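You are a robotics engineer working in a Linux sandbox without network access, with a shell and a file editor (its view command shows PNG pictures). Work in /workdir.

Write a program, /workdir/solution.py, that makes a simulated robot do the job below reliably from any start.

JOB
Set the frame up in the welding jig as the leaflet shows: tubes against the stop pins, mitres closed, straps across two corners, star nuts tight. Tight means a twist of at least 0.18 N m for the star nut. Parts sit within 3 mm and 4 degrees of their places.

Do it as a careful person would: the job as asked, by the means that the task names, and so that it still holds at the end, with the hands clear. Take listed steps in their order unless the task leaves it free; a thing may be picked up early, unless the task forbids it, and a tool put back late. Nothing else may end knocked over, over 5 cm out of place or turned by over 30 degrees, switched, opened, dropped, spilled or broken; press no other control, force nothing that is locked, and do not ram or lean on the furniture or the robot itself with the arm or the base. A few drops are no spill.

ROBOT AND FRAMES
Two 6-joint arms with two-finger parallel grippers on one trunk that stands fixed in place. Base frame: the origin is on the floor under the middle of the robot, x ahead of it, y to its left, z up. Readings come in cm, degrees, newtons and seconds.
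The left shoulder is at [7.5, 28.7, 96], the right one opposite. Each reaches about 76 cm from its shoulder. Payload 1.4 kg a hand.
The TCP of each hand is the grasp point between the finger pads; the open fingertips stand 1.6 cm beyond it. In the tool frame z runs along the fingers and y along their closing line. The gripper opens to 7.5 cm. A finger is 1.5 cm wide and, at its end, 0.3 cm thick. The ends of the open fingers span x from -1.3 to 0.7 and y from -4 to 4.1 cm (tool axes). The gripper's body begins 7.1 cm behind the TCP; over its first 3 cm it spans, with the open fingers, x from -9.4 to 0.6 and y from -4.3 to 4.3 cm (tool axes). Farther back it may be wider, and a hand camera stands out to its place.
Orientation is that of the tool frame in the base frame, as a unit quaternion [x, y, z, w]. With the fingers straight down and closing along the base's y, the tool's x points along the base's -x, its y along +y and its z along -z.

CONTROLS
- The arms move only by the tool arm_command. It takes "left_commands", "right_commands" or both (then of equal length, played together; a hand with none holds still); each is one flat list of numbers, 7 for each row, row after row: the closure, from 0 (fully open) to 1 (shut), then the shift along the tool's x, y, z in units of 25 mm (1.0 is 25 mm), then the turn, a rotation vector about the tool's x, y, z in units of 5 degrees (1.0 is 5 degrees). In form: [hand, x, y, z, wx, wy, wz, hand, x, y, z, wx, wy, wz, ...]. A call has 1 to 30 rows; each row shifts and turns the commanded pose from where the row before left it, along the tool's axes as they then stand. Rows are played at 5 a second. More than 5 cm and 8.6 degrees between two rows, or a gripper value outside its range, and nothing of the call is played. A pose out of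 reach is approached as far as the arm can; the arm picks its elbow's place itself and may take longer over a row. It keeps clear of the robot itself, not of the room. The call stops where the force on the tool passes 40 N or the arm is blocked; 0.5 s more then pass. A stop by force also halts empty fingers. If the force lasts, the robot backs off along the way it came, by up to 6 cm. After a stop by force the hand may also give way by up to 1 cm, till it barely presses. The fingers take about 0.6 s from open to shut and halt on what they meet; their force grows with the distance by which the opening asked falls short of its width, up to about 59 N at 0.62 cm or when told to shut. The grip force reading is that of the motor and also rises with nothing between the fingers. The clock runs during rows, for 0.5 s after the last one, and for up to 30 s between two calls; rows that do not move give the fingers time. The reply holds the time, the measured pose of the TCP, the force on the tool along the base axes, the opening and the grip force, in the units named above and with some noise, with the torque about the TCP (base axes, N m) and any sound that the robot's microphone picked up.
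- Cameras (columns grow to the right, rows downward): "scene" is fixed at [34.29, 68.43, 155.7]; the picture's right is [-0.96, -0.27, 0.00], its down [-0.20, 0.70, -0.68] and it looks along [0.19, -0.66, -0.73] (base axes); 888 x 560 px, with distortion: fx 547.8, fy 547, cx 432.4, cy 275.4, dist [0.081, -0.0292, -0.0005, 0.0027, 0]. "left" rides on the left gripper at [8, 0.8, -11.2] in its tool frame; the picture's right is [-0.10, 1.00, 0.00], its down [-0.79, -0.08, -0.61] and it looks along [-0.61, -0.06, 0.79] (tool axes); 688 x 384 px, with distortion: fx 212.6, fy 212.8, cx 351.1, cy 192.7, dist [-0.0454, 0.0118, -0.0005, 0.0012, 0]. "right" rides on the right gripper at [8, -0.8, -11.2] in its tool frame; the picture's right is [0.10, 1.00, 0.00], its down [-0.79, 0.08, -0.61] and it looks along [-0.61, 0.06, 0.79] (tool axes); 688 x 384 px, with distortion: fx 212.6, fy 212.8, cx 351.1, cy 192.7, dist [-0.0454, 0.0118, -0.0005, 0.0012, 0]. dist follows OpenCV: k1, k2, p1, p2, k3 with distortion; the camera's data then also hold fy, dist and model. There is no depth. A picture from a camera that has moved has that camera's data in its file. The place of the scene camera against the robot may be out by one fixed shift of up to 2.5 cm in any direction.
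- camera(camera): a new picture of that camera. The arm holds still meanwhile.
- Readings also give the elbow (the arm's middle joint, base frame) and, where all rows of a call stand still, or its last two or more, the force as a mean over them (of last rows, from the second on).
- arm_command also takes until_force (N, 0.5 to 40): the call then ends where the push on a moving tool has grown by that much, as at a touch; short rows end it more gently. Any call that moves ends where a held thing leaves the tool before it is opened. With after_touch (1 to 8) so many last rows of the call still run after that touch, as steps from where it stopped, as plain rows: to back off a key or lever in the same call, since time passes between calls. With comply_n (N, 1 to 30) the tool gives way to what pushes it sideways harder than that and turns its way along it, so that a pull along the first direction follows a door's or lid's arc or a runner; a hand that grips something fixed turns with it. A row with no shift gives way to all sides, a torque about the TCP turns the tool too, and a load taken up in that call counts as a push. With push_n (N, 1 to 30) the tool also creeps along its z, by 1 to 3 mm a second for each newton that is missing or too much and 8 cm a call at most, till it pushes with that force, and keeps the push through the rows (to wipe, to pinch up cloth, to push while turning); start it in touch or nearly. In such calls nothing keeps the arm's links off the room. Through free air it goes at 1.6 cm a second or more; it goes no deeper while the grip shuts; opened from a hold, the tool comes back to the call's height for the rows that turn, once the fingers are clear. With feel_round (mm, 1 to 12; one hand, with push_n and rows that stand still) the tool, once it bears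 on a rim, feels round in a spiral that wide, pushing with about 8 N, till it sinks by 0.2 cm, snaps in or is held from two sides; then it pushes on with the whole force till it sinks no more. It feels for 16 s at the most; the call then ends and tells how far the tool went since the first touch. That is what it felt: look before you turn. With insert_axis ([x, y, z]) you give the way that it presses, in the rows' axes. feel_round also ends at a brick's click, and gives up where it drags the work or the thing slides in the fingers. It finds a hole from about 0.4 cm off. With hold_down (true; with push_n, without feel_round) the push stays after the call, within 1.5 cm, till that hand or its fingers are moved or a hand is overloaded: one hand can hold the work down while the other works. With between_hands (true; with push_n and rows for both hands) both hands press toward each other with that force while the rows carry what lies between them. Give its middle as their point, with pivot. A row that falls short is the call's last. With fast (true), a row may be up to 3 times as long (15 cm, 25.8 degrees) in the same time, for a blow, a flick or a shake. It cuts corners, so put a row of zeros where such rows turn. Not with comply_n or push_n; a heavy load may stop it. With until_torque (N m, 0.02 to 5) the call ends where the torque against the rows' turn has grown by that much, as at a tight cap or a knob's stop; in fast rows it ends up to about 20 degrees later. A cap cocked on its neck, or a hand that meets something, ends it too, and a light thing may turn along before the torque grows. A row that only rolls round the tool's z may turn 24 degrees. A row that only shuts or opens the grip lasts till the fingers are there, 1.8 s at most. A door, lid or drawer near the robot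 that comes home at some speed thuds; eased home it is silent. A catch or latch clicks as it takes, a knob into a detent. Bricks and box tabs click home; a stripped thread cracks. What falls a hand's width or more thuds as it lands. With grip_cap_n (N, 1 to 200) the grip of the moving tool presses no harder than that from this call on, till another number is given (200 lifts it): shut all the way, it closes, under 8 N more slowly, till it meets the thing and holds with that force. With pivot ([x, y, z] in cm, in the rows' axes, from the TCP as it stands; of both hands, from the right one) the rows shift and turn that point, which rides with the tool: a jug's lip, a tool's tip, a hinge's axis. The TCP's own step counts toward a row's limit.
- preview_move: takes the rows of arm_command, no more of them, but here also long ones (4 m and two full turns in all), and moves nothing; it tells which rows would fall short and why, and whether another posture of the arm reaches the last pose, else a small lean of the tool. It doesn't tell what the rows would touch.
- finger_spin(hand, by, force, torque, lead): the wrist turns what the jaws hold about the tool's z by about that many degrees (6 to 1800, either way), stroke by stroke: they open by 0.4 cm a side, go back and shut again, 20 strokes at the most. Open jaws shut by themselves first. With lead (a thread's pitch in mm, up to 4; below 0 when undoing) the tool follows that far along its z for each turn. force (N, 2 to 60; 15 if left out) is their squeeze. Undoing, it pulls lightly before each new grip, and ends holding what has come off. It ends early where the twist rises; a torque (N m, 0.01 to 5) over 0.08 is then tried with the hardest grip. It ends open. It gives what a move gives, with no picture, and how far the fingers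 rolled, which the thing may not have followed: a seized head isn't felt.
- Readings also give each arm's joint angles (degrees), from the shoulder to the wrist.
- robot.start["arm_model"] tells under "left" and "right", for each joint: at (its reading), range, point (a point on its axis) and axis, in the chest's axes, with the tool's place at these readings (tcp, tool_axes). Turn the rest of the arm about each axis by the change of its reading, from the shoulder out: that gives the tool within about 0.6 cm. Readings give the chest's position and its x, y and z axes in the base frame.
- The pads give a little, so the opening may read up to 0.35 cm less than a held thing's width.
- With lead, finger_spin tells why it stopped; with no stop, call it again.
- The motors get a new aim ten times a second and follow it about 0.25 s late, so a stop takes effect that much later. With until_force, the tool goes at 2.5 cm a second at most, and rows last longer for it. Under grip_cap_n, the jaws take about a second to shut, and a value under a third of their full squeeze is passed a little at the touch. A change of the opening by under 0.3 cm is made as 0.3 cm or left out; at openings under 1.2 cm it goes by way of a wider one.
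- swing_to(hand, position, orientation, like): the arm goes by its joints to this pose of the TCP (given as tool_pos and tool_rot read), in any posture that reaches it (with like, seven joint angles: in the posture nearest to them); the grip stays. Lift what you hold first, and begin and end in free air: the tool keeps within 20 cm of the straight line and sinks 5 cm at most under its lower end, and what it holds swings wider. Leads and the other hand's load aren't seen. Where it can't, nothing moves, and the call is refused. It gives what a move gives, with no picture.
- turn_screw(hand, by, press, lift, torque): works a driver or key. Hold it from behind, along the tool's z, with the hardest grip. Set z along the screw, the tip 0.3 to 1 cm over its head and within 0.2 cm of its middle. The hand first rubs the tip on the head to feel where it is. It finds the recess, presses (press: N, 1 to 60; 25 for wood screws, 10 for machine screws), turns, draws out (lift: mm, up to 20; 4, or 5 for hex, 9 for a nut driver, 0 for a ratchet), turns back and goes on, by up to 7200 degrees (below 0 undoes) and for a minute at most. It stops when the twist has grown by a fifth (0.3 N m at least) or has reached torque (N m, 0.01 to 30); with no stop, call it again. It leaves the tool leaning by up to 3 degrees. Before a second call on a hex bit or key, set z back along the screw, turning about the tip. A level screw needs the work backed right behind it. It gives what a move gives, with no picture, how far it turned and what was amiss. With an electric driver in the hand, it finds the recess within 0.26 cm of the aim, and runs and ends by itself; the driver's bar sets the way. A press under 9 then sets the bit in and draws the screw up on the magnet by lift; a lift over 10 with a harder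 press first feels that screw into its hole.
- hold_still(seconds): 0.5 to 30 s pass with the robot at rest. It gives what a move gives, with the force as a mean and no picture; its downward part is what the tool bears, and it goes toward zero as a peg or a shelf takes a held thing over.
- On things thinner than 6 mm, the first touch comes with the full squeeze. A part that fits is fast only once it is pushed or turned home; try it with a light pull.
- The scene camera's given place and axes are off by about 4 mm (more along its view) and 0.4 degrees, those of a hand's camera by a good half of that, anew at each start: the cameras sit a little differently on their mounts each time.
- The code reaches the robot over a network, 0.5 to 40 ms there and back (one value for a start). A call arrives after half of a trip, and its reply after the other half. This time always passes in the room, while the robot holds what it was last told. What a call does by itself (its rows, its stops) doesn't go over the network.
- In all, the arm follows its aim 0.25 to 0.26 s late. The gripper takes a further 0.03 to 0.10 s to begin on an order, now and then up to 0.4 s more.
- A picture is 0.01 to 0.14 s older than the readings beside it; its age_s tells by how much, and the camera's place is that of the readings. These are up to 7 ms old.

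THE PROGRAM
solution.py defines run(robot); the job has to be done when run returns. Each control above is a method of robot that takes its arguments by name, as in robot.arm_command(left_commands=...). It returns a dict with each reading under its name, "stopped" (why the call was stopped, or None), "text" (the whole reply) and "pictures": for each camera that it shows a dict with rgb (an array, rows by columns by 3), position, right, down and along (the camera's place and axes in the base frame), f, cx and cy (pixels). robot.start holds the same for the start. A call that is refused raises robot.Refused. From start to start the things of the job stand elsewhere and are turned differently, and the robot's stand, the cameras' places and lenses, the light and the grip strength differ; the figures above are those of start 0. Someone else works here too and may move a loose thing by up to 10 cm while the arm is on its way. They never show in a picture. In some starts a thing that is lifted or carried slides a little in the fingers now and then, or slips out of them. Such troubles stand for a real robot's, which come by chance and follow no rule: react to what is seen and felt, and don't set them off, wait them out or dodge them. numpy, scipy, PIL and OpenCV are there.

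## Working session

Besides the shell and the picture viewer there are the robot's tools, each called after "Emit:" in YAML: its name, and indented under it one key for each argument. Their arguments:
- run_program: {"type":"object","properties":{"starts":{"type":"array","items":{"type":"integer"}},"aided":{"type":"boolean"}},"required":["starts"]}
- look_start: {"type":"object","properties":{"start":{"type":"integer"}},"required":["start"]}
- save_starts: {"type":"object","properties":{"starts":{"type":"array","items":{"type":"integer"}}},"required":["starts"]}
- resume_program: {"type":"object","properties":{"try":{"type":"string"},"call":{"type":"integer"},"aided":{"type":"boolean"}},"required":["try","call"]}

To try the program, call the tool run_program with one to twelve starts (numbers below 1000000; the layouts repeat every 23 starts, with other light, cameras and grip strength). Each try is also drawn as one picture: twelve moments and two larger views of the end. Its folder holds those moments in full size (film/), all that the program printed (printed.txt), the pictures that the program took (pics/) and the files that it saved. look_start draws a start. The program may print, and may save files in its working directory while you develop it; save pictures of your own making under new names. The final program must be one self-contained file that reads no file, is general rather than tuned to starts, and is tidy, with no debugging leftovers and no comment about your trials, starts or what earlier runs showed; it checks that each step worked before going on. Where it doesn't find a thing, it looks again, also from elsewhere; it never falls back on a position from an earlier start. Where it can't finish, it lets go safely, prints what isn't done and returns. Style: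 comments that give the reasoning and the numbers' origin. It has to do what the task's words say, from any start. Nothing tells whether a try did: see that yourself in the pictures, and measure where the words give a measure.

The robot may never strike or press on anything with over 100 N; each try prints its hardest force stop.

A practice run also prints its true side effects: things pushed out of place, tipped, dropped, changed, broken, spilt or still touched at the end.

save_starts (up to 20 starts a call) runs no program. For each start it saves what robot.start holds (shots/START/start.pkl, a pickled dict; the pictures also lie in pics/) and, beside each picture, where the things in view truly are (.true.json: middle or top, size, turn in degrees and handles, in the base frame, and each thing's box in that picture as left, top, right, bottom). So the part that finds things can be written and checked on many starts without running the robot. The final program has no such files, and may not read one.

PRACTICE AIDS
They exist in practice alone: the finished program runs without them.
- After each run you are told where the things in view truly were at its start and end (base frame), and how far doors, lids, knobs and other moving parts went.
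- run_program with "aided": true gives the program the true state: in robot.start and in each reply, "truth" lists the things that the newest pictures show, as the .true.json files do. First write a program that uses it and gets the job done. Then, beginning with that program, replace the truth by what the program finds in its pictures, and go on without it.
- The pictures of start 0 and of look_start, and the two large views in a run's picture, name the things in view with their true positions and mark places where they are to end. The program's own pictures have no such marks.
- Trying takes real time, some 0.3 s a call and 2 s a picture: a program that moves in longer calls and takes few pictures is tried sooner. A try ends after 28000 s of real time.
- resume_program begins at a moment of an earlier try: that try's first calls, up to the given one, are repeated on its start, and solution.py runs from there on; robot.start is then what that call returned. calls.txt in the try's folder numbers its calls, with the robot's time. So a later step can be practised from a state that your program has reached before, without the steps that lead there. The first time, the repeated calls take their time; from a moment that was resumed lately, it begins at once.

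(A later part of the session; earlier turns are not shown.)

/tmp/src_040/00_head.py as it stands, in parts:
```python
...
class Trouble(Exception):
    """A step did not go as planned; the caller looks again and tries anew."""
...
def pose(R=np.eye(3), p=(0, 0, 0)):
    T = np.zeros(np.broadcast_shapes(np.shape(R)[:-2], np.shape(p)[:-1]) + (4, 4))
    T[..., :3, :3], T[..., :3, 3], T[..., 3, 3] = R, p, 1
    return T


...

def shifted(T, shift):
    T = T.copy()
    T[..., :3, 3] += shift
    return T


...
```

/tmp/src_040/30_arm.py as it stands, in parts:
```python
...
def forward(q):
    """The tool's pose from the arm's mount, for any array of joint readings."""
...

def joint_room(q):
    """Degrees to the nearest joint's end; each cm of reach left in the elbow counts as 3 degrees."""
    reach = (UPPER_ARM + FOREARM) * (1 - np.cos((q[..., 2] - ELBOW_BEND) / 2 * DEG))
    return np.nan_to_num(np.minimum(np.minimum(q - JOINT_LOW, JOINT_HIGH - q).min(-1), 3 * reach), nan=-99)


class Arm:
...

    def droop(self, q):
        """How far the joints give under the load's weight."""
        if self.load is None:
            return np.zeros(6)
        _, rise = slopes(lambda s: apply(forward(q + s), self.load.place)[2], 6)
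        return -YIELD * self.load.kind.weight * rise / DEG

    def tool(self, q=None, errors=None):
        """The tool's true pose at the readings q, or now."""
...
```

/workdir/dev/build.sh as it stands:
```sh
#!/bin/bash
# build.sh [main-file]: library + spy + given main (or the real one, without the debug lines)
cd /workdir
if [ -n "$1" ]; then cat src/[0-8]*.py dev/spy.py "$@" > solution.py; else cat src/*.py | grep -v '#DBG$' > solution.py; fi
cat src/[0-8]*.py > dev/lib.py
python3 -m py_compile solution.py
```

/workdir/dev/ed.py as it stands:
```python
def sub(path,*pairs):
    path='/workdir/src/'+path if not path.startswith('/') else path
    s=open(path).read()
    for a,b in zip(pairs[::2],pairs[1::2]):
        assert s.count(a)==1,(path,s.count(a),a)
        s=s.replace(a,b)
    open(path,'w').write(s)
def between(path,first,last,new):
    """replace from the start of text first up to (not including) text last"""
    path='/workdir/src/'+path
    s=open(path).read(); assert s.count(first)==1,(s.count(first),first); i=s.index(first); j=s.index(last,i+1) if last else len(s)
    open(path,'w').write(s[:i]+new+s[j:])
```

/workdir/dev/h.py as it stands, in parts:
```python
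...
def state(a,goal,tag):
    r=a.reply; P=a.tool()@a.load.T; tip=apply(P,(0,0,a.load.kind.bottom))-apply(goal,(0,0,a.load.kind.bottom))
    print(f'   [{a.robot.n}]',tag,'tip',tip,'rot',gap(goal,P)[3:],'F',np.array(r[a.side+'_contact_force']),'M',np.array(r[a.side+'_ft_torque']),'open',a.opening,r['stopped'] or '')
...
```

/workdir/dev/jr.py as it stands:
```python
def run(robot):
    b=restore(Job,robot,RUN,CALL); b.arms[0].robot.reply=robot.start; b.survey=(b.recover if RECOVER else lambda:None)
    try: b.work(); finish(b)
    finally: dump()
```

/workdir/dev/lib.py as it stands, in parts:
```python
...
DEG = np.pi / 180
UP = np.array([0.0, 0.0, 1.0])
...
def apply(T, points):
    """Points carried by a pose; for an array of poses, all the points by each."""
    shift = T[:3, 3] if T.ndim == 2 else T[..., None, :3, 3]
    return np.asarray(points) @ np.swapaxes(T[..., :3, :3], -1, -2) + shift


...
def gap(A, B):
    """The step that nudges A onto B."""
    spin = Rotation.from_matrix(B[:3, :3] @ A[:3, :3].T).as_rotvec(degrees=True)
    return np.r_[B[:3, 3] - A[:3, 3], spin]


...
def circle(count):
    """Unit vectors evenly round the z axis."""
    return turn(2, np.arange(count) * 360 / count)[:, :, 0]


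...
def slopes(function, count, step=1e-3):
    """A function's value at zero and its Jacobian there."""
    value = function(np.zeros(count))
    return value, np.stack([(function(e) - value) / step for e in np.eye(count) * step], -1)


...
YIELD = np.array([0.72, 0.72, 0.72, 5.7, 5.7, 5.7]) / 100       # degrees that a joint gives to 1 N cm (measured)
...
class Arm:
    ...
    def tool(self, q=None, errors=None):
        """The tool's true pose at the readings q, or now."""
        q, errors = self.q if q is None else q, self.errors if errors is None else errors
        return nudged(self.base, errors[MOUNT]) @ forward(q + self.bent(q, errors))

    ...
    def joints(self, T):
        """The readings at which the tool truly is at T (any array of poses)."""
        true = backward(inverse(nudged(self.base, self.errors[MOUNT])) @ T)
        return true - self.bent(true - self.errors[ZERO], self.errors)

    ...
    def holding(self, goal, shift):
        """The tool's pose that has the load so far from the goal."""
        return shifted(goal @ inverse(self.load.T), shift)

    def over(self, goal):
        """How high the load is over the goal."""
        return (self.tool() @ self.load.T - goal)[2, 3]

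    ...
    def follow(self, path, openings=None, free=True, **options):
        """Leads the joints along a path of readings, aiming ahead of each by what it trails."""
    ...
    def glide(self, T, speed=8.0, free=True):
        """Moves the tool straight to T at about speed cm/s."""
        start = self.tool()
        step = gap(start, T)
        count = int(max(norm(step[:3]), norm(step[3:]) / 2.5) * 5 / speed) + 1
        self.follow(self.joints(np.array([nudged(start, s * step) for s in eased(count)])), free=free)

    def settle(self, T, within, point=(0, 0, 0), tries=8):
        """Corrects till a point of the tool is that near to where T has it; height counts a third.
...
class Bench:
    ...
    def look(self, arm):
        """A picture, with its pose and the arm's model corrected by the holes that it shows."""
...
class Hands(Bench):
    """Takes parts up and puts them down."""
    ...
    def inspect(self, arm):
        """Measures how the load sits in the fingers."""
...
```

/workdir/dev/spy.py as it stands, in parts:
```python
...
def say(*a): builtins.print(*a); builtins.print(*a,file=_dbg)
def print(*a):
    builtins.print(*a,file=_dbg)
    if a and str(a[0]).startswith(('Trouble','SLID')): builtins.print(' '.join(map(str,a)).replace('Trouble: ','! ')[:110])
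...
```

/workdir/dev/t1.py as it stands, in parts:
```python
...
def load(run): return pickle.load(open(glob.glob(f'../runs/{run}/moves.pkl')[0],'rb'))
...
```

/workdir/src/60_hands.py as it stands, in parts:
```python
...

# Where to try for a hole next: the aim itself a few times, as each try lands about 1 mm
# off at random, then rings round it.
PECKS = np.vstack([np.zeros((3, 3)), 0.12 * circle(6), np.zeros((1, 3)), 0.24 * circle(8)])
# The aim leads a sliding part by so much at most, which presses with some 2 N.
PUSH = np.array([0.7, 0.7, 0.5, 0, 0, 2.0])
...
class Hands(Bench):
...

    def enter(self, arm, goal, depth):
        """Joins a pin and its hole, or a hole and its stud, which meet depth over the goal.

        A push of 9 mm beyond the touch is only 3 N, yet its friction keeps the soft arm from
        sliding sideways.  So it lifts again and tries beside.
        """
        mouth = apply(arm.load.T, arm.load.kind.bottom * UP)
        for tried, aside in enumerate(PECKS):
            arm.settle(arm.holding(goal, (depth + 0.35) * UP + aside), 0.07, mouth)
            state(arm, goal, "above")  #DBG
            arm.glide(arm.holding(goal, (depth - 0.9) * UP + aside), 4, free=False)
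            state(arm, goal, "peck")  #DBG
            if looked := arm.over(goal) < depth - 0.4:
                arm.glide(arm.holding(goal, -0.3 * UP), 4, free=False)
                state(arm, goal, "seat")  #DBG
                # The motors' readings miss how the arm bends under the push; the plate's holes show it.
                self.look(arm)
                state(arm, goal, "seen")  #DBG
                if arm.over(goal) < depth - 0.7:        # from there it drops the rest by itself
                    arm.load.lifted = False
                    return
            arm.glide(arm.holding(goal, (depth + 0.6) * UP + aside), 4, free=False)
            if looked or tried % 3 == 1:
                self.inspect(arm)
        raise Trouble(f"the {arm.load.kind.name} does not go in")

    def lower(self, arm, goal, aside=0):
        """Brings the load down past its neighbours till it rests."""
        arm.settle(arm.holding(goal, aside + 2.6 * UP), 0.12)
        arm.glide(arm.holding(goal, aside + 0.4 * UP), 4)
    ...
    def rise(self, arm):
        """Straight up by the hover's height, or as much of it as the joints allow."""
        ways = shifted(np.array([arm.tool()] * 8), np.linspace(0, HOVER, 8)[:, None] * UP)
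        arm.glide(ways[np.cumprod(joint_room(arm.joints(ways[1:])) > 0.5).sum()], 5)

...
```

Emit:
resume_program:
  try: "043_start100"
  call: 133
  aided: true

```text
start 100: the program ran to its end; ended at 435 s after 95 calls; force stops 0; side effects: wj stop is still touched; picture: runs/045_start100/film.png
truly, at the start (base frame, cm): red stop pin middle [53.4, -12.8, 75.2], turned 174.0 degrees; red stop pin middle [52.3, -17.8, 75.2], turned -65.0 degrees; red stop pin middle [69.4, -27.1, 76.2], turned -146.0 degrees; red stop pin middle [65.8, -37.8, 76.2], turned 124.0 degrees; long mitred tube middle [63.1, 32.3, 75.0], turned -93.0 degrees; long mitred tube middle [57.6, 38.2, 75.0], turned -95.0 degrees; short mitred tube middle [42.4, 50.5, 75.0], turned -107.0 degrees; short mitred tube middle [40.5, 23.5, 75.0], turned -164.0 degrees; corner strap middle [37.5, -13.3, 74.5], turned -31.0 degrees; corner strap middle [47.9, -13.4, 74.5], turned -85.0 degrees; star nut middle [40.3, -22.0, 75.0], turned 78.0 degrees; star nut middle [51.5, -29.3, 75.0], turned 121.0 degrees
truly, at the end (base frame, cm): red stop pin middle [48.7, 18.0, 78.1], turned -117.0 degrees; red stop pin middle [53.5, 18.0, 76.8], turned -55.0 degrees; red stop pin middle [43.5, 13.0, 76.8], turned 139.0 degrees; long mitred tube middle [63.1, 32.3, 75.0], turned -93.0 degrees; long mitred tube middle [57.6, 38.2, 75.0], turned -95.0 degrees; short mitred tube middle [42.4, 50.5, 75.0], turned -107.0 degrees; short mitred tube middle [40.5, 23.5, 75.0], turned -164.0 degrees; corner strap middle [47.9, -13.4, 74.5], turned -85.0 degrees; star nut middle [40.3, -22.0, 75.0], turned 78.0 degrees; star nut middle [51.5, -29.3, 75.0], turned 121.0 degrees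; welding jig leaflet middle [82.5, 8.7, 87.3], turned -106.0 degrees; stop pin holder middle [58.9, -23.0, 75.2], turned -90.0 degrees
circle 1.79>1.81 1.98>2.02 2.0>1.95 1.77>1.52 1.94>1.42 1.92>1.41
both 1.98>2.0 1.98>1.97 1.99>2.01 1.78>1.77 2.18>2.15 1.95>1.34
```

```bash
cd /workdir; echo "RUN,CALL,RECOVER='043_start99',213,0" > /tmp/rc.py; dev/build.sh dev/h.py dev/j.py /tmp/rc.py dev/jr.py dev/x1.py
```

```text
(no output)
```

Emit:
resume_program:
  try: "043_start99"
  call: 213
  aided: true

```text
start 99: the program ran to its end; ended at 614 s after 81 calls; force stops 0; side effects: wj stop is still touched; picture: runs/046_start99/film.png
truly, at the start (base frame, cm): red stop pin middle [57.5, 3.8, 76.2], turned -141.0 degrees; red stop pin middle [70.5, -4.0, 76.2], turned -48.0 degrees; red stop pin middle [53.8, -9.5, 76.2], turned -91.0 degrees; red stop pin middle [51.9, -20.3, 76.2], turned -54.0 degrees; long mitred tube middle [63.3, 48.2, 75.0], turned -69.0 degrees; long mitred tube middle [52.7, 52.8, 75.0], turned -90.0 degrees; short mitred tube middle [40.4, 57.4, 75.0], turned -123.0 degrees; short mitred tube middle [35.8, 43.5, 75.0], turned 27.0 degrees; corner strap middle [43.9, 0.0, 74.5], turned 58.0 degrees; corner strap middle [51.3, 1.8, 74.5], turned -90.0 degrees; star nut middle [43.7, -23.2, 75.0], turned -139.0 degrees; star nut middle [45.4, -16.2, 75.0], turned -47.0 degrees
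truly, at the end (base frame, cm): red stop pin middle [60.1, 3.8, 75.3], turned -80.0 degrees; red stop pin middle [43.0, 7.9, 78.9], turned -62.0 degrees; red stop pin middle [48.5, 33.0, 76.8], turned -146.0 degrees; red stop pin middle [43.5, 13.0, 76.8], turned -70.0 degrees; long mitred tube middle [63.3, 48.2, 75.0], turned -69.0 degrees; long mitred tube middle [52.7, 52.8, 75.0], turned -90.0 degrees; short mitred tube middle [40.4, 57.4, 75.0], turned -123.0 degrees; short mitred tube middle [35.8, 43.5, 75.0], turned 27.0 degrees; corner strap middle [43.9, 0.0, 74.5], turned 58.0 degrees; corner strap middle [51.3, 1.8, 74.5], turned -90.0 degrees; star nut middle [43.7, -23.2, 75.0], turned -139.0 degrees; star nut middle [45.4, -16.2, 75.0], turned -47.0 degrees; stop pin holder middle [58.5, -8.3, 75.2], turned -90.0 degrees; welding jig leaflet middle [82.1, 23.6, 87.3], turned -83.0 degrees
circle 1.67>0.93 1.83>0.87 1.7>0.99 2.02>2.0 1.85>1.14 1.83>1.13
both 1.75>0.29 1.85>0.72 2.03>2.01 1.8>0.57 1.77>0.36 2.03>2.03
```

```bash
cd /workdir; grep -E "peck|circle tip|both tip|true-bel" runs/045_start100/dbg.txt | sed -E 's/ +/ /g; s/ M .*//' | cut -c1-110; echo;  grep -E "peck|circle tip|both tip" runs/046_start99/dbg.txt | sed -E 's/ +/ /g; s/ M .*//' | grep -B1 -E "tip \[[^]]* 2\.0[0-9]*\s?\]" | cut -c1-110
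```

```text
 true-belief [ 0.08 0. -0.12] tilt 90 vs 90
 true-belief [0.09 0.02 0.01] tilt 1 vs 1
 [151] peck tip [ 0.08 -0.06 1.79] rot [-0.13 -0.27 -0.26] F [-1.8 -2.9 1.3]
 [152] circle tip [ 0.14 -0.01 1.81] rot [-0.3 -0.84 -0.38] F [-3. -1.6 4.3]
 [161] peck tip [0.16 0.27 1.98] rot [ 0.79 -0.56 0.09] F [-0.8 -2.6 -1.2]
 [162] both tip [0.63 0.55 2. ] rot [ 1.77 -1.47 -0.46] F [0.7 0.6 0. ]
 true-belief [ 0.14 0.09 -0.07] tilt 2 vs 1
 [166] peck tip [0.15 0.31 1.98] rot [ 0.84 -0.55 0.06] F [-1.9 -1.5 -0.9]
 [167] circle tip [0.47 0.3 2.02] rot [ 1.42 -0.87 -0.28] F [ 1.6 2.2 -0.9]
 [170] peck tip [0.14 0.26 1.98] rot [ 0.66 -0.48 -0.06] F [ 0.6 0.6 -0.8]
 [171] both tip [0.72 0.64 1.97] rot [ 1.82 -1.79 -0.44] F [-0.8 -0.7 -0.1]
 [174] peck tip [0.29 0.24 2. ] rot [ 0.7 -0.58 0.01] F [-0.7 -1.9 -1.2]
 [175] circle tip [0.29 0.49 1.95] rot [ 1.15 -0.9 -0.18] F [-1.6 -2.3 0.5]
 true-belief [ 0.18 0.15 -0.01] tilt 2 vs 1
 [182] peck tip [0.1 0.05 1.99] rot [ 0.2 -0.24 -0.14] F [-1.9 -2.2 0.2]
 [183] both tip [0.85 0.62 2.01] rot [ 1.95 -1.58 -0.47] F [ 0.2 1. -0.6]
 [190] peck tip [-0. 0.04 1.77] rot [ 0.14 -0.17 -0.01] F [-2.9 -3.4 -1.6]
 [191] circle tip [0.12 0.08 1.52] rot [ 0.37 -0.21 0.16] F [-2.1 -2.2 -0.6]
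 [199] peck tip [0.03 0.21 1.78] rot [ 0.34 -0.37 -0.02] F [-2.2 -4. 1.3]
 [200] both tip [0.4 0.05 1.78] rot [-0.14 -1.57 -0.82] F [-1.8 -0.3 0.8]
 true-belief [-0.01 0.15 -0.1 ] tilt 9 vs 1
 [206] peck tip [0.22 0.12 1.94] rot [ 0.31 -0.51 -0.19] F [-0.8 0.1 0. ]
 [207] circle tip [ 0.33 -0.07 1.42] rot [ 0.05 -0.74 -0.47] F [-1.3 -0.6 -0.3]
 [213] peck tip [0.18 0.44 2.18] rot [ 1.04 -0.55 0.06] F [-0.9 -1. -0.5]
 [214] both tip [0.57 0.83 2.15] rot [ 2.02 -1.55 0.01] F [ 0.1 0.6 -0.7]
 [220] peck tip [0.14 0.11 1.92] rot [ 0.43 -0.34 -0.12] F [-0.7 -0.5 -0.7]
 [221] circle tip [0.12 0.07 1.41] rot [ 0.18 -0.51 -0.17] F [-1.3 -1.2 -1.1]
 true-belief [ 0.15 -0.01 -0.15] tilt 8 vs 0
 [226] peck tip [0.12 0.07 1.95] rot [ 0.24 -0.37 -0.07] F [-0.1 -1.9 -0.3]
 [227] both tip [ 0.27 -0.06 1.34] rot [-0.17 -1.31 -0.58] F [-3.8 -0.2 2.9]

 [250] circle tip [0.25 0.07 0.99] rot [ 0.42 -0.4 -0.27] F [ 0.8 0.9 -1.7]
 [256] peck tip [0.33 0.65 2.03] rot [ 1.42 -1.04 0.05] F [-0.9 -1.1 0.2]
 [257] both tip [0.91 1. 2.01] rot [ 2.36 -2.75 -0.21] F [-0.7 -0.8 2.2]
 [261] peck tip [0.2 0.48 2.02] rot [ 1.19 -0.86 0.02] F [-0.2 -2.3 -1. ]
--
 [286] circle tip [0.24 0.1 1.13] rot [ 0.54 -0.49 -0.3 ] F [ 0.5 -0.7 -0.6]
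 [292] peck tip [0.44 0.54 2.03] rot [ 1.19 -1.04 -0.03] F [-1.3 -1.2 -0.6]
 [293] both tip [1.07 1.14 2.04] rot [ 2.55 -2.91 -0.57] F [ 0.6 -0.6 1.4]
```

```bash
cd /workdir; cat > dev/x1.py <<'E'
def _enter(self,arm,goal,depth):
    mouth=apply(arm.load.T,arm.load.kind.bottom*UP); res={}
    def at(z,aside=0): return arm.holding(goal,z*UP+aside)
    def give(force):
        _,J=slopes(lambda s:apply(arm.tool(arm.q+s),mouth),6); return YIELD*(force@J)/DEG
    k=0
    for tried in range(30):
        arm.settle(at(depth+0.35),0.1,mouth,tries=4)
        arm.glide(at(depth-0.6),4,free=False); state(arm,goal,'peck'); z0=arm.over(goal); way='plain'
        if z0>depth-0.4:
            way=('r.3 f2','r.5 f2','r.5 f4')[k%3]; r,f=((.3,2),(.5,2),(.5,4))[k%3]; k+=1
            if k==1: say('give',gap(arm.tool(),arm.tool(arm.q+give(-3*UP))))
            arm.follow(arm.joints(np.array([at(depth-0.4,r*c) for c in circle(8)]+[at(depth-0.4,r*c/2) for c in circle(6)]+[at(depth-0.4)]))+give(-f*UP),free=False)
            state(arm,goal,way)
        res.setdefault(way,[]).append((round(z0,2),round(arm.over(goal),2)))
        arm.glide(at(depth+0.6),4,free=False)
        if tried%3==1: self.inspect(arm)
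        if k>=15: break
    for w in res: say(w,' '.join(f'{a}>{b}' for a,b in res[w]))
    raise SystemExit
Hands.enter=_enter
_run=run
def run(robot):
    try: _run(robot)
    except SystemExit: pass
E
echo "RUN,CALL,RECOVER='043_start100',133,0" > /tmp/rc.py; dev/build.sh dev/h.py dev/j.py /tmp/rc.py dev/jr.py dev/x1.py
```

```text
(no output)
```

Emit:
resume_program:
  try: "043_start100"
  call: 133
  aided: true

```text
start 100: the program ran to its end; ended at 477 s after 112 calls; force stops 0; side effects: wj stop is still touched; picture: runs/047_start100/film.png
truly, at the start (base frame, cm): red stop pin middle [53.4, -12.8, 75.2], turned 174.0 degrees; red stop pin middle [52.3, -17.8, 75.2], turned -65.0 degrees; red stop pin middle [69.4, -27.1, 76.2], turned -146.0 degrees; red stop pin middle [65.8, -37.8, 76.2], turned 124.0 degrees; long mitred tube middle [63.1, 32.3, 75.0], turned -93.0 degrees; long mitred tube middle [57.6, 38.2, 75.0], turned -95.0 degrees; short mitred tube middle [42.4, 50.5, 75.0], turned -107.0 degrees; short mitred tube middle [40.5, 23.5, 75.0], turned -164.0 degrees; corner strap middle [37.5, -13.3, 74.5], turned -31.0 degrees; corner strap middle [47.9, -13.4, 74.5], turned -85.0 degrees; star nut middle [40.3, -22.0, 75.0], turned 78.0 degrees; star nut middle [51.5, -29.3, 75.0], turned 121.0 degrees
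truly, at the end (base frame, cm): red stop pin middle [48.8, 18.2, 79.6], turned -111.0 degrees; red stop pin middle [53.5, 18.0, 76.8], turned -55.0 degrees; red stop pin middle [43.5, 13.0, 76.8], turned 139.0 degrees; long mitred tube middle [63.1, 32.3, 75.0], turned -93.0 degrees; long mitred tube middle [57.6, 38.2, 75.0], turned -95.0 degrees; short mitred tube middle [42.4, 50.5, 75.0], turned -107.0 degrees; short mitred tube middle [40.5, 23.5, 75.0], turned -164.0 degrees; corner strap middle [47.9, -13.4, 74.5], turned -85.0 degrees; star nut middle [40.3, -22.0, 75.0], turned 78.0 degrees; star nut middle [51.5, -29.3, 75.0], turned 121.0 degrees; welding jig leaflet middle [82.5, 8.7, 87.3], turned -106.0 degrees; stop pin holder middle [58.6, -23.1, 75.2], turned -90.0 degrees
give [-1.09 -1.17 -2.57 -3.49  3.19  0.62]
r.3 f2 1.77>0.87 2.0>0.8 2.15>1.24 1.99>0.87 1.92>0.87
r.5 f2 2.28>1.23 1.94>0.68 1.75>0.83 2.16>1.06 1.99>1.22
r.5 f4 2.05>0.28 2.12>1.83 1.9>0.03 2.11>0.27 2.22>0.14
plain 1.57>1.57
```

```bash
cd /workdir; grep -E "peck|f[24] tip|true-bel" runs/047_start100/dbg.txt | sed -E 's/ +/ /g; s/ M .*//' | cut -c1-110
```

```text
 true-belief [ 0.04 -0.02 -0.03] tilt 90 vs 90
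 true-belief [-0.01 0.04 0.04] tilt 2 vs 2
 [153] peck tip [-0.04 0.06 1.77] rot [ 0.13 -0.12 -0.03] F [-0.6 -2.1 -0.4]
 [154] r.3 f2 tip [-0.16 0.07 0.87] rot [-0.08 0.53 0.15] F [ 1.4 1.6 -0.7]
 [160] peck tip [0.19 0.27 2.28] rot [ 0.7 -0.45 -0.07] F [-0.2 -0.7 -0.7]
 [161] r.5 f2 tip [-0.14 0.05 1.23] rot [0.25 0.47 0.1 ] F [ 0.9 1.3 -1.1]
 true-belief [ 0.32 -0.09 0.09] tilt 0 vs 1
 [166] peck tip [0. 0.2 2.05] rot [ 0.56 -0.32 0.04] F [-0.8 0.1 -1.1]
 [167] r.5 f4 tip [-0.39 -0.02 0.28] rot [0.33 1.29 0.27] F [ 2.7 2.6 -2.1]
 [170] peck tip [0.17 0.2 2. ] rot [ 0.39 -0.28 -0.01] F [ 0.4 0.3 -2.3]
 [171] r.3 f2 tip [-0.26 -0.03 0.8 ] rot [-0.25 0.73 0.09] F [ 0.5 1.9 -1. ]
 [177] peck tip [0.06 0.06 1.94] rot [ 0.44 -0.11 -0.21] F [-2. -2.3 -0.2]
 [178] r.5 f2 tip [-0.2 -0.1 0.68] rot [0.15 0.87 0.12] F [ 0.9 1.6 -1.2]
 true-belief [0.18 0.03 0.02] tilt 0 vs 0
 [181] peck tip [ 0.42 -0.06 2.12] rot [ 0.51 -0.48 -0.39] F [ 1.3 2.4 -0.7]
 [182] r.5 f4 tip [0.13 0. 1.83] rot [ 0.06 -0.31 -0.19] F [0.1 1.3 3.6]
 [187] peck tip [0.27 0.12 2.15] rot [ 0.7 -0.46 -0.1 ] F [-0.5 -2.5 -1.5]
 [188] r.3 f2 tip [-0.17 -0.14 1.24] rot [-0.18 0.65 0.29] F [ 0. -0.1 -1. ]
 [194] peck tip [-0.17 -0.07 1.75] rot [-0.17 0.16 0.07] F [ 0. -0.6 -1.4]
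 [195] r.5 f2 tip [-0.35 0.03 0.83] rot [-0.18 0.58 0.36] F [ 2. 2.1 -2.1]
 true-belief [ 0.31 -0.15 0.03] tilt 0 vs 0
 [202] peck tip [-0.09 0.2 1.9 ] rot [ 0.25 -0.13 0.03] F [-2. -3.3 0.1]
 [203] r.5 f4 tip [-0.33 0. 0.03] rot [0.16 1.58 0.56] F [ 3.1 3.6 -1.5]
 [205] peck tip [0.08 0.19 1.99] rot [ 0.59 -0.2 0.3 ] F [ 0.7 0.6 -1.5]
 [206] r.3 f2 tip [-0.21 -0. 0.87] rot [-0.13 0.55 0.05] F [ 0.6 2.3 -2.7]
 [212] peck tip [0.15 0.07 2.16] rot [ 0.26 -0.21 -0.05] F [ 0.7 1.1 -0.8]
 [213] r.5 f2 tip [-0.11 -0.12 1.06] rot [0.13 0.72 0.19] F [-0.6 -0.9 -0.9]
 true-belief [0.07 0.08 0.09] tilt 0 vs 1
 [218] peck tip [-0.04 -0.1 1.57] rot [-0.05 -0.18 -0.26] F [-0.9 -1.3 -0.8]
 [224] peck tip [0.05 0.11 2.11] rot [ 0.46 -0.21 0.06] F [-2.3 -2.1 -0.3]
 [225] r.5 f4 tip [-0.28 -0.08 0.27] rot [0.28 1.42 0.49] F [ 2.1 2. -3.7]
 [231] peck tip [0.03 0.07 1.92] rot [ 0.24 -0.29 -0.07] F [-0.2 -0.1 0.1]
 [232] r.3 f2 tip [-0.3 0.01 0.87] rot [-0.26 0.64 0.49] F [ 1.6 2. -0.9]
 true-belief [ 0.31 -0.05 0.07] tilt 0 vs 0
 [238] peck tip [ 0. -0.01 1.99] rot [ 0.05 -0.07 -0.02] F [-0.6 -0.2 -1.3]
 [239] r.5 f2 tip [-0.09 -0.13 1.22] rot [0.02 0.8 0.36] F [ 2.5 3.1 -1.5]
 [243] peck tip [0.26 0.27 2.22] rot [ 0.65 -0.53 -0.03] F [ 0.2 0.3 -2.1]
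 [244] r.5 f4 tip [-0.36 0.02 0.14] rot [0.07 1.32 0.51] F [ 3.3 2. -1.8]
```

```bash
cd /workdir/dev; cat > /tmp/e.py <<'E'
from ed import *
sub('10_parts.py' if 0 else '00_head.py','''def shifted(T, shift):
    T = T.copy()
    T[..., :3, 3] += shift
    return T
''','''def shifted(T, shift):
    return pose(T[..., :3, :3], T[..., :3, 3] + shift)
''')
sub('30_arm.py','''    def droop(self, q):
        """How far the joints give under the load's weight."""
        if self.load is None:
            return np.zeros(6)
        _, rise = slopes(lambda s: apply(forward(q + s), self.load.place)[2], 6)
        return -YIELD * self.load.kind.weight * rise / DEG

''','''    def droop(self, q):
        return give(q, self.load.place, self.load.kind.weight) if self.load else np.zeros(6)

''','''def joint_room(q):''','''def give(q, point, weight):
    """How far the joints give to a weight (N) at a point of the tool."""
    return -YIELD * weight * slopes(lambda s: apply(forward(q + s), point)[2], 6)[1] / DEG


def joint_room(q):''')
sub('60_hands.py','''# Where to try for a hole next: the aim itself a few times, as each try lands about 1 mm
# off at random, then rings round it.
PECKS = np.vstack([np.zeros((3, 3)), 0.12 * circle(6), np.zeros((1, 3)), 0.24 * circle(8)])
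''','''# Where to try for a hole: at the aim a few times, as each try lands about 1 mm off at random,
# then round it.  Rubbing circles are wider than any miss, since friction holds the part back.
PECKS, RUB = np.vstack([np.zeros((3, 3)), 0.25 * circle(4)]), np.vstack([0.4 * circle(8), 0.2 * circle(6), 0 * UP])
''','''shifted(np.array([arm.tool()] * 8), np''','''shifted(arm.tool(), np''')
between('60_hands.py','    def enter(self','        raise Trouble(f"the {arm.load.kind.name} does not go in")','''    def enter(self, arm, goal, depth):
        """Joins a pin and its hole, or a hole and its stud, which meet depth over the goal.

        What stays on the rim is rubbed round under 2 N.  An aim that is merely lower would bend
        the soft wrist and skid away, so each joint is given its own share of that push.
        """
        mouth = apply(arm.load.T, arm.load.kind.bottom * UP)
        for aside in PECKS:
            arm.settle(arm.holding(goal, (depth + 0.35) * UP + aside), 0.08, mouth)
            state(arm, goal, "above")  #DBG
            arm.glide(arm.holding(goal, (depth - 0.8) * UP + aside), 4, free=False)
            state(arm, goal, "peck")  #DBG
            if arm.over(goal) > depth - 0.4:
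                circles = arm.joints(arm.holding(goal, (depth - 0.4) * UP + aside + RUB))
                arm.follow(circles + give(arm.q, mouth, 2), free=False)
                state(arm, goal, "rub")  #DBG
            if arm.over(goal) < depth - 0.4:
                arm.glide(arm.holding(goal, -0.3 * UP), 4, free=False)
                state(arm, goal, "seat")  #DBG
                # The motors' readings miss how the arm bends under the push; the plate's holes show it.
                self.look(arm)
                state(arm, goal, "seen")  #DBG
                if arm.over(goal) < depth - 0.7:        # from there it drops the rest by itself
                    arm.load.lifted = False
                    return
            arm.glide(arm.holding(goal, (depth + 0.6) * UP + aside), 4, free=False)
            self.inspect(arm)
        raise Trouble(f"the {arm.load.kind.name} does not go in")
''')
E
cat ed.py; PYTHONPATH=. python3 /tmp/e.py; grep -n -A8 "def enter" ../src/60_hands.py | head -3; grep -n -B1 -A3 "does not go in" ../src/60_hands.py
```

```text
def sub(path,*pairs):
    path='/workdir/src/'+path if not path.startswith('/') else path
    s=open(path).read()
    for a,b in zip(pairs[::2],pairs[1::2]):
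        assert s.count(a)==1,(path,s.count(a),a)
        s=s.replace(a,b)
    open(path,'w').write(s)
def between(path,first,last,new):
    """replace from the start of text first up to (not including) text last"""
    path='/workdir/src/'+path
    s=open(path).read(); assert s.count(first)==1,(s.count(first),first); i=s.index(first); j=s.index(last,i+1) if last else len(s)
    open(path,'w').write(s[:i]+new+s[j:])
120:    def enter(self, arm, goal, depth):
121-        """Joins a pin and its hole, or a hole and its stud, which meet depth over the goal.
122-
146-            self.inspect(arm)
147:        raise Trouble(f"the {arm.load.kind.name} does not go in")
148:        raise Trouble(f"the {arm.load.kind.name} does not go in")
149-
150-    def lower(self, arm, goal, aside=0):
151-        """Brings the load down past its neighbours till it rests."""
```

```bash
cd /workdir; sed -n '436,470p' runs/043_start76/dbg.txt | cut -c1-170; echo; grep -n -E "Trouble|TIGHTEN|stroke|nut \[" runs/043_start99/dbg.txt | cut -c1-170;  grep -n -B6 "cannot reach" runs/043_start68/dbg.txt | cut -c1-170
```

```text
    the left arm was stopped in row 5 (left hand): the torque grew by the amount asked; the commanded pose is now the measured one 14.034459559640112 0
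   resists 3 0.18 [-0.06 -0.07 -0.02 -0.59  0.45 -0.39]
   resists 5 0.33 [-0.07 -0.08 -0.03 -0.49  0.47 -0.95]
   resists 7 0.35 [-0.07 -0.07 -0.02 -0.59  0.42 -2.26]
   resists 9 0.41 [-0.07 -0.05 -0.03 -0.6   0.28 -4.11]
   resists 11 0.42 [-0.08 -0.04 -0.02 -0.6   0.3  -6.19]
   resists 13 0.4 [-0.06 -0.02 -0.05 -0.63  0.29 -8.04]
   resists 15 0.41 [ -0.03   0.01  -0.04  -0.4    0.17 -10.19]
   turned [ -0.03   0.01   0.05  -0.4    0.17 -10.19] [0.07 0.32 0.41]
    the left arm was stopped in row 3 (left hand): the torque grew by the amount asked; the commanded pose is now the measured one 0.9208529604065916 0
   resists 3 0.24 [-0.04 -0.09 -0.05 -0.2   0.44 -0.41]
   resists 5 0.48 [-0.03 -0.12 -0.04 -0.21  0.41 -0.96]
   nut [-2.51  7.51  6.72] 0.1 0.63
TIGHTEN [822 1430s cpu85]
   stroke left 156.0 25.000000000000004
   nut [ 2.52 -7.51  6.58] -0.04 0.27
Trouble: the nut is not on its stud
RECOVER [824 1434s cpu86]
   review stop pin [-7.53 -7.5   3.8 ] [-0.02  0.01 -0.    0.    0.    0.  ] 0.67 89
   review stop pin [ 2.52 12.5   3.8 ] [ 0.01  0.04 -0.    0.    0.   -0.  ] 0.74 42
   review stop pin [-2.47 12.52  3.8 ] [-0.  0. -0. -0.  0. -0.] 0.74 40
   review stop pin [-7.51  7.49  3.8 ] [-0.01  0.02 -0.    0.   -0.    0.  ] 0.65 43
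   review long tube [-5.16 -0.01  3.61] [ 0.   -0.02  0.   -0.    0.   -0.02] 0.81 167
   review long tube [5.26 0.06 3.61] [ 0.01 -0.01  0.    0.   -0.    0.  ] 0.81 161
   review short tube [  0.07 -10.18   3.61] [-0.01 -0.01  0.   -0.    0.   -0.09] 0.76 111
   review strap [ 2.43 -7.49  5.1 ] [ 0.01 -0.03  0.   -0.    0.   -0.31] 0.53 170
   review star nut [-2.51  7.51  6.72] [-0.    0.   -0.   -0.   -0.    5.59] 0.62 60
   found star nut [ 2.53 -7.52  7.48] [ 0. -0.  1.] 0.63
   picked out; missing [] [834 1454s cpu91]
   FOUND star nut [ 2.53 -7.52  7.48] [-0.  0.  1.] 0.63 true-belief [-0.03  0.02 -0.08] tilt 0 vs 0
TIGHTEN [834 1454s cpu91]
   stroke left 156.0 25.000000000000004
   nut [ 2.54 -7.53  7.34] 0.72 0.47
   turned [ 0.13 -0.05  0.07 -0.56 -0.17  0.42] [ 0.02  0.5  -0.05]
   turned [ 0.04 -0.22 -0.12 -0.77 -0.18  0.43] [0.   0.48 0.01]

8:   found star nut [ -7.36 -43.71   1.05] [ 0. -0.  1.] 0.57
9:   found star nut [ -5.64 -36.77   1.05] [ 0. -0.  1.] 0.56
20:Trouble: the fingers stand 0.0 cm apart, which does not fit a stop pin
33:   review star nut [ -5.64 -36.77   1.05] [-0.01 -0.01  0.    0.    0.    0.13] 0.56 60
41:   review star nut [ -7.36 -43.71   1.05] [ 0.02  0.05  0.   -0.   -0.   -0.06] 0.55 60
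42:   review star nut [ -5.65 -36.78   1.05] [-0.    0.02  0.    0.   -0.   -2.07] 0.51 151
51:Trouble: the stop pin is not where it should be
56:   review star nut [ -7.34 -43.66   1.05] [-0.02  0.    0.   -0.    0.    0.59] 0.52 60
57:   review star nut [ -5.65 -36.76   1.05] [0.03 0.06 0.   0.   0.   1.59] 0.51 60
187:Trouble: the stop pin is the other way round
211:Trouble: the stop pin is not where it should be
221:   review star nut [ -5.62 -36.7    1.05] [-0.   -0.    0.    0.   -0.   -1.23] 0.57 60
228:   review star nut [ -5.62 -36.7    1.05] [ 0.02  0.01  0.    0.   -0.    1.26] 0.55 120
241:   review star nut [ -7.36 -43.65   1.05] [ 0.01 -0.   -0.    0.    0.   -1.1 ] 0.65 144
242:   review star nut [ -5.6  -36.7    1.05] [ 0.03  0.01  0.   -0.   -0.    1.27] 0.61 221
414:   sight star nut [ 0.02 -0.12 -0.    0.    0.    0.87] -0.02 0.67 0.62 60
424:   sight star nut [ 0.04 -0.04 -0.    0.    0.    0.99] -0.01 0.64 0.61 60
426:   sight star nut [-0.1   0.01 -0.    0.   -0.   -2.55] -0.01 0.61 0.55 60
438:   sight star nut [ 0.06 -0.02 -0.    0.    0.    3.39] -0.01 0.67 0.58 60
440:   sight star nut [ 0.05 -0.14 -0.    0.    0.   -1.54] -0.02 0.67 0.61 60
450:   sight star nut [ 0.07 -0.04 -0.    0.    0.    1.09] -0.01 0.67 0.62 60
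452:   sight star nut [-0.04  0.06  0.    0.   -0.    0.25] 0.01 0.61 0.54 60
470:   sight star nut [-0.04  0.04  0.   -0.    0.    0.32] 0.0 0.64 0.58 60
471:TIGHTEN [790 1542s cpu134]
472:   stroke left 168.0 0.0
473:   nut [-2.51  7.52  7.42] 0.8 0.62
493:   nut [-2.51  7.51  6.69] 0.07 0.61
494:TIGHTEN [856 1756s cpu134]
495:   stroke left 156.0 25.000000000000004
496:   nut [ 2.5  -7.5   7.41] 0.79 0.25
497:Trouble: the nut is not on its stud
499:Trouble: the left arm cannot reach there
500:Trouble: the left arm cannot reach there
260-   review long tube [-5.22 -0.04  3.6 ] [ 0.01  0.07  0.    0.   -0.    0.04] 0.9 141
261-   review short tube [ -0.07 -10.2    3.6 ] [ 0.    0.01  0.   -0.   -0.    0.17] 0.85 68
262-   review strap [-2.53  7.48  5.1 ] [ 0.   -0.02  0.    0.   -0.    0.15] 0.84 60
263-   review strap [ 2.43 -7.51  5.1 ] [ 0.03  0.02  0.   -0.   -0.    0.34] 0.77 88
264-LEG [425 757s cpu67] L star nut p-25 t0 [-13.2  -28.29   1.05] lean25 j5 r2.2 [-2.5   7.5   7.38] lean25 j13 r1.4 left star nut
265-   sight star nut [-0.01  0.06  0.    0.    0.   -4.69] 0.02 0.59 0.55 60
266:Trouble: the left arm cannot reach there
```

```bash
cd /workdir; sed -i '148d' src/60_hands.py; sed -n '418,436p' runs/043_start76/dbg.txt | cut -c1-150; grep -n "TIGHTEN" runs/043_start99/dbg.txt; sed -n '496,502p' runs/043_start99/dbg.txt | cut -c1-150; cat dev/s7.py; cd dev; ./build.sh dev/h.py dev/j.py; python3 s7.py 043_start76:824:2.5,-7.5 043_start99:858:2.5,-7.5 043_start76:837:2.5,-7.5
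```

```text
   [742] seen tip [0.02 0.01 0.01] rot [ 0.01 -0.21  0.12] F [ 0.9 -0.3 -1.5] M [-0.05 -0.07  0.04] open 3.69 
   sight star nut [ 0.03  0.01 -0.   -0.    0.   -1.75] -0.01 0.56 0.54 60
TIGHTEN [746 1200s cpu84]
   stroke left 168.0 0.0
   nut [-2.5   7.52  7.36] 0.74 0.64
   turned [-0.07  0.04 -0.07  0.07 -0.03  0.29] [0.01 0.29 0.  ]
   turned [-0.08  0.25 -0.1   0.31  0.22  0.49] [ 0.21 -0.39 -0.04]
   turned [-0.06  0.17  0.01  0.1   0.14  0.96] [0.02 0.   0.  ]
   turned [-0.07  0.16  0.    0.    0.16  0.37] [0.   0.07 0.02]
   turned [-0.05  0.14 -0.06 -0.11  0.15  0.5 ] [0.   0.09 0.03]
   turned [-0.05  0.16 -0.06 -0.14  0.14  0.63] [-0.04  0.01  0.06]
   turned [-0.03  0.06  0.01 -0.32  0.07  0.58] [-0.01  0.    0.  ]
   turned [-0.07  0.06  0.01 -0.    0.24  0.56] [0.01 0.05 0.01]
   turned [-0.05 -0.   -0.16 -0.12  0.22  0.95] [-0.04 -0.34  0.  ]
   turned [-0.03  0.21  0.09 -0.11  0.1   0.7 ] [0.07 0.1  0.01]
   turned [-0.05  0.09  0.02 -0.14  0.03  0.85] [-0.07 -0.25 -0.02]
   turned [-0.03  0.09 -0.04  0.08  0.12  0.28] [0.13 0.   0.02]
   turned [-0.09  0.27 -0.04 -0.02  0.18  1.04] [0.19 0.06 0.12]
    the left arm was stopped in row 5 (left hand): the torque grew by the amount asked; the commanded pose is now the measured one 14.034459559640112 
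471:TIGHTEN [790 1542s cpu134]
494:TIGHTEN [856 1756s cpu134]
   nut [ 2.5  -7.5   7.41] 0.79 0.25
Trouble: the nut is not on its stud
RECOVER [858 1760s cpu135]
Trouble: the left arm cannot reach there
Trouble: the left arm cannot reach there
END [859 1766s cpu135] troubles 8 undone 1 ['right star nut'] 549 MB
from show import *
import sys
# s7.py run:n[:x0,y0] ...  zoomed crops
ims=[]
for a in sys.argv[1:]:
    run,n,*c=a.split(':'); v=loadlog(run,lambda k:k==int(n))[0]; x,y=eval(c[0]) if c else (230,0)
    im=overlay(v,v.parts+([v.load] if v.load else []),2,False)[2*y:2*y+440,2*x:2*x+460].copy(); cv2.putText(im,a,(5,20),0,.55,(0,0,255),2); ims.append(im)
tile(ims,3)Traceback (most recent call last):
  File "/workdir/dev/s7.py", line 7, in <module>
    im=overlay(v,v.parts+([v.load] if v.load else []),2,False)[2*y:2*y+440,2*x:2*x+460].copy(); cv2.putText(im,a,(5,20),0,.55,(0,0,255),2); ims.append(im)
       ~~~~~~~~~~~~~~~~~~~~~~~~~~~~~~~~~~~~~~~~~~~~~~~~~~~~~~~^^^^^^^^^^^^^^^^^^^^^^^^^
TypeError: slice indices must be integers or None or have an __index__ method
```

```bash
cd /workdir/dev; python3 s7.py 043_start76:824 043_start99:858 043_start76:836
```

```text
Traceback (most recent call last):
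  File "/workdir/dev/s7.py", line 6, in <module>
    run,n,*c=a.split(':'); v=loadlog(run,lambda k:k==int(n))[0]; x,y=eval(c[0]) if c else (230,0)
                             ~~~~~~~~~~~~~~~~~~~~~~~~~~~~~~~^^^
IndexError: list index out of range
```

View /tmp/a.png

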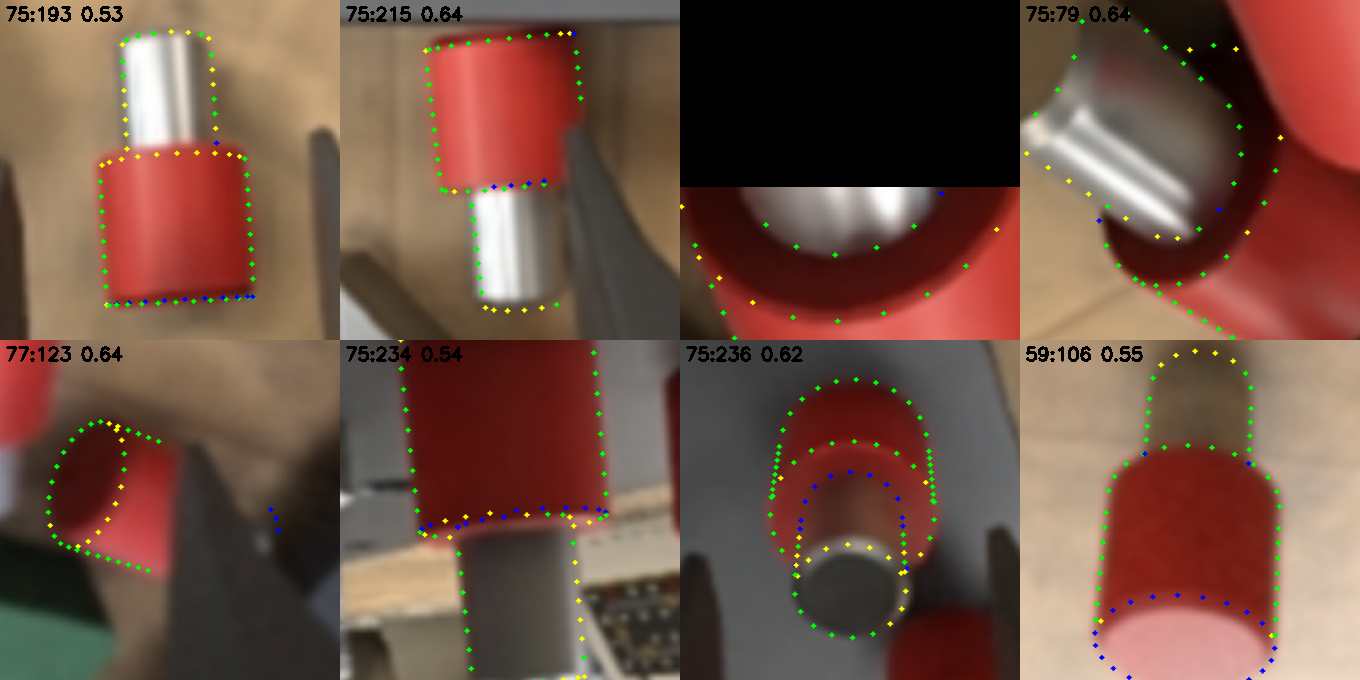

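```bash
cd /workdir/dev; python3 s7.py 043_start76:824 043_start99:858
```

```text
(no output)
```

View /tmp/a.png

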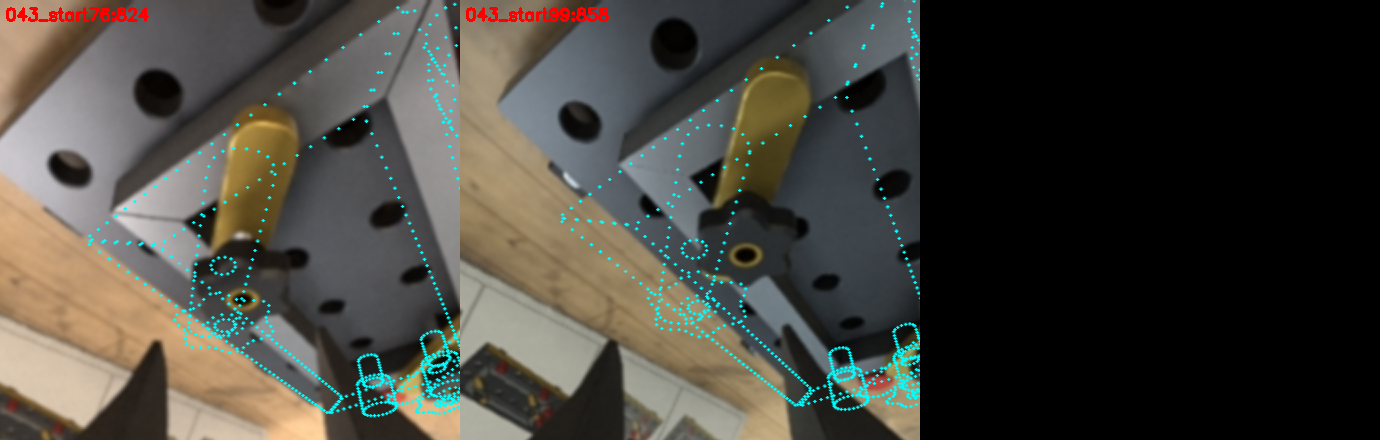

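```bash
cd /workdir/dev; cat > /tmp/x.py <<'E'
from show import *
import pickle
np.set_printoptions(suppress=True,precision=2,linewidth=200)
for run,n in (('043_start76',824),('043_start99',858),('043_start68',427)):
    L=pickle.load(open(f'/workdir/runs/{run}/log.pkl','rb')); M=pickle.load(open(f'/workdir/runs/{run}/moves.pkl','rb'))
    for e in L:
        if n-3<=e['n']<=n+3: print(run,e['n'],'holes',e['holes'],'q',e['q'],'age',e['pic'].get('age_s'),'room',joint_room(e['q']))
    for m in M:
        if n-2<=m['n']<=n+2: print('  move',m['n'],len(m['path']),'q0',m['q0'],'goal',m['path'][-1],'miss',m['q']-m['path'][-1],'F',m['F'])
E
PYTHONPATH=. python3 /tmp/x.py; sed -n '823,826p' ../runs/043_start76/calls.txt | cut -c1-200; grep -n "look\|miss" ../runs/043_start76/dbg.txt | head -3
```

```text
823 1434.0 s arm_command
824 1434.0 s camera
825 1435.3 s arm_command
826 1436.2 s arm_command
14:   picked out; missing [] [40 96s cpu32]
95:   picked out; missing [] [226 359s cpu38]
191:   picked out; missing [] [393 625s cpu55]Traceback (most recent call last):
  File "/tmp/x.py", line 1, in <module>
    from show import *
  File "/workdir/dev/show.py", line 1, in <module>
    from lib import *
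  File "/workdir/dev/lib.py", line 10, in <module>
    import cv2
ModuleNotFoundError: No module named 'cv2'
```

```bash
cd /workdir/dev; cp /tmp/x.py x2.py; python3 x2.py
```

```text
043_start76 822 holes 4 q [  3.41  44.67  72.38  67.6    1.3  -80.5 ] age 0.126 room 19.816865650858404
043_start76 824 holes 0 q [-22.04  70.54  24.6   87.77 -23.79 -82.61] age 0.129 room 0.22731613451598776
  move 823 13 q0 [  3.41  44.67  72.38  67.6    1.3  -80.5 ] goal [-22.22  66.89  29.83  84.24 -23.75 -82.1 ] miss [ 0.18  3.64 -5.23  3.54 -0.04 -0.5 ] F [2.8, -0.6, 0.3]
  move 825 1 q0 [-22.04  70.54  24.6   87.77 -23.79 -82.61] goal [-22.04  70.54  24.6   87.77 -23.79 -82.61] miss [ 0.05  0.05 -0.4   0.14 -0.02  0.01] F [2.0, -1.6, 1.1]
043_start99 856 holes 7 q [  3.01  46.18  69.93  68.34   1.5  -68.89] age 0.02 room 18.22777105960784
043_start99 858 holes 0 q [-22.27  70.48  22.8   88.22 -23.71 -82.8 ] age 0.036 room -0.22266194764236502
  move 857 13 q0 [  3.01  46.18  69.93  68.34   1.5  -68.89] goal [-22.31  66.84  29.7   84.29 -23.61 -82.17] miss [ 0.04  3.64 -6.9   3.94 -0.1  -0.63] F [1.7, -1.2, 0.2]
  move 859 26 q0 [-22.27  70.48  22.8   88.22 -23.71 -82.8 ] goal [65. 10. 85. 75.  0.  0.] miss [ 0.13 -0.49  1.23 -0.68  0.18  0.4 ] F [-0.2, -0.3, -0.2]
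043_start68 425 holes 0 q [ -1.52  50.92  56.72  58.71  -5.29 -79.9 ] age 0.022 room 10.75005063494556
043_start68 428 holes 0 q [-67.03  68.83  45.31  55.89 -23.89 113.  ] age 0.025 room 4.99676510557093
  move 427 52 q0 [ -1.52  50.92  56.72  58.71  -5.29 -79.9 ] goal [-66.86  69.04  45.09  56.59 -23.49 112.86] miss [-0.17 -0.21  0.22 -0.7  -0.4   0.14] F [0.3, -0.5, 0.3]
  move 429 1 q0 [-67.03  68.83  45.31  55.89 -23.89 113.  ] goal [-67.03  68.83  45.31  55.89 -23.89 113.  ] miss [ 0.02 -0.02  0.27 -0.13 -0.01  0.  ] F [0.8, -1.3, -0.3]
```

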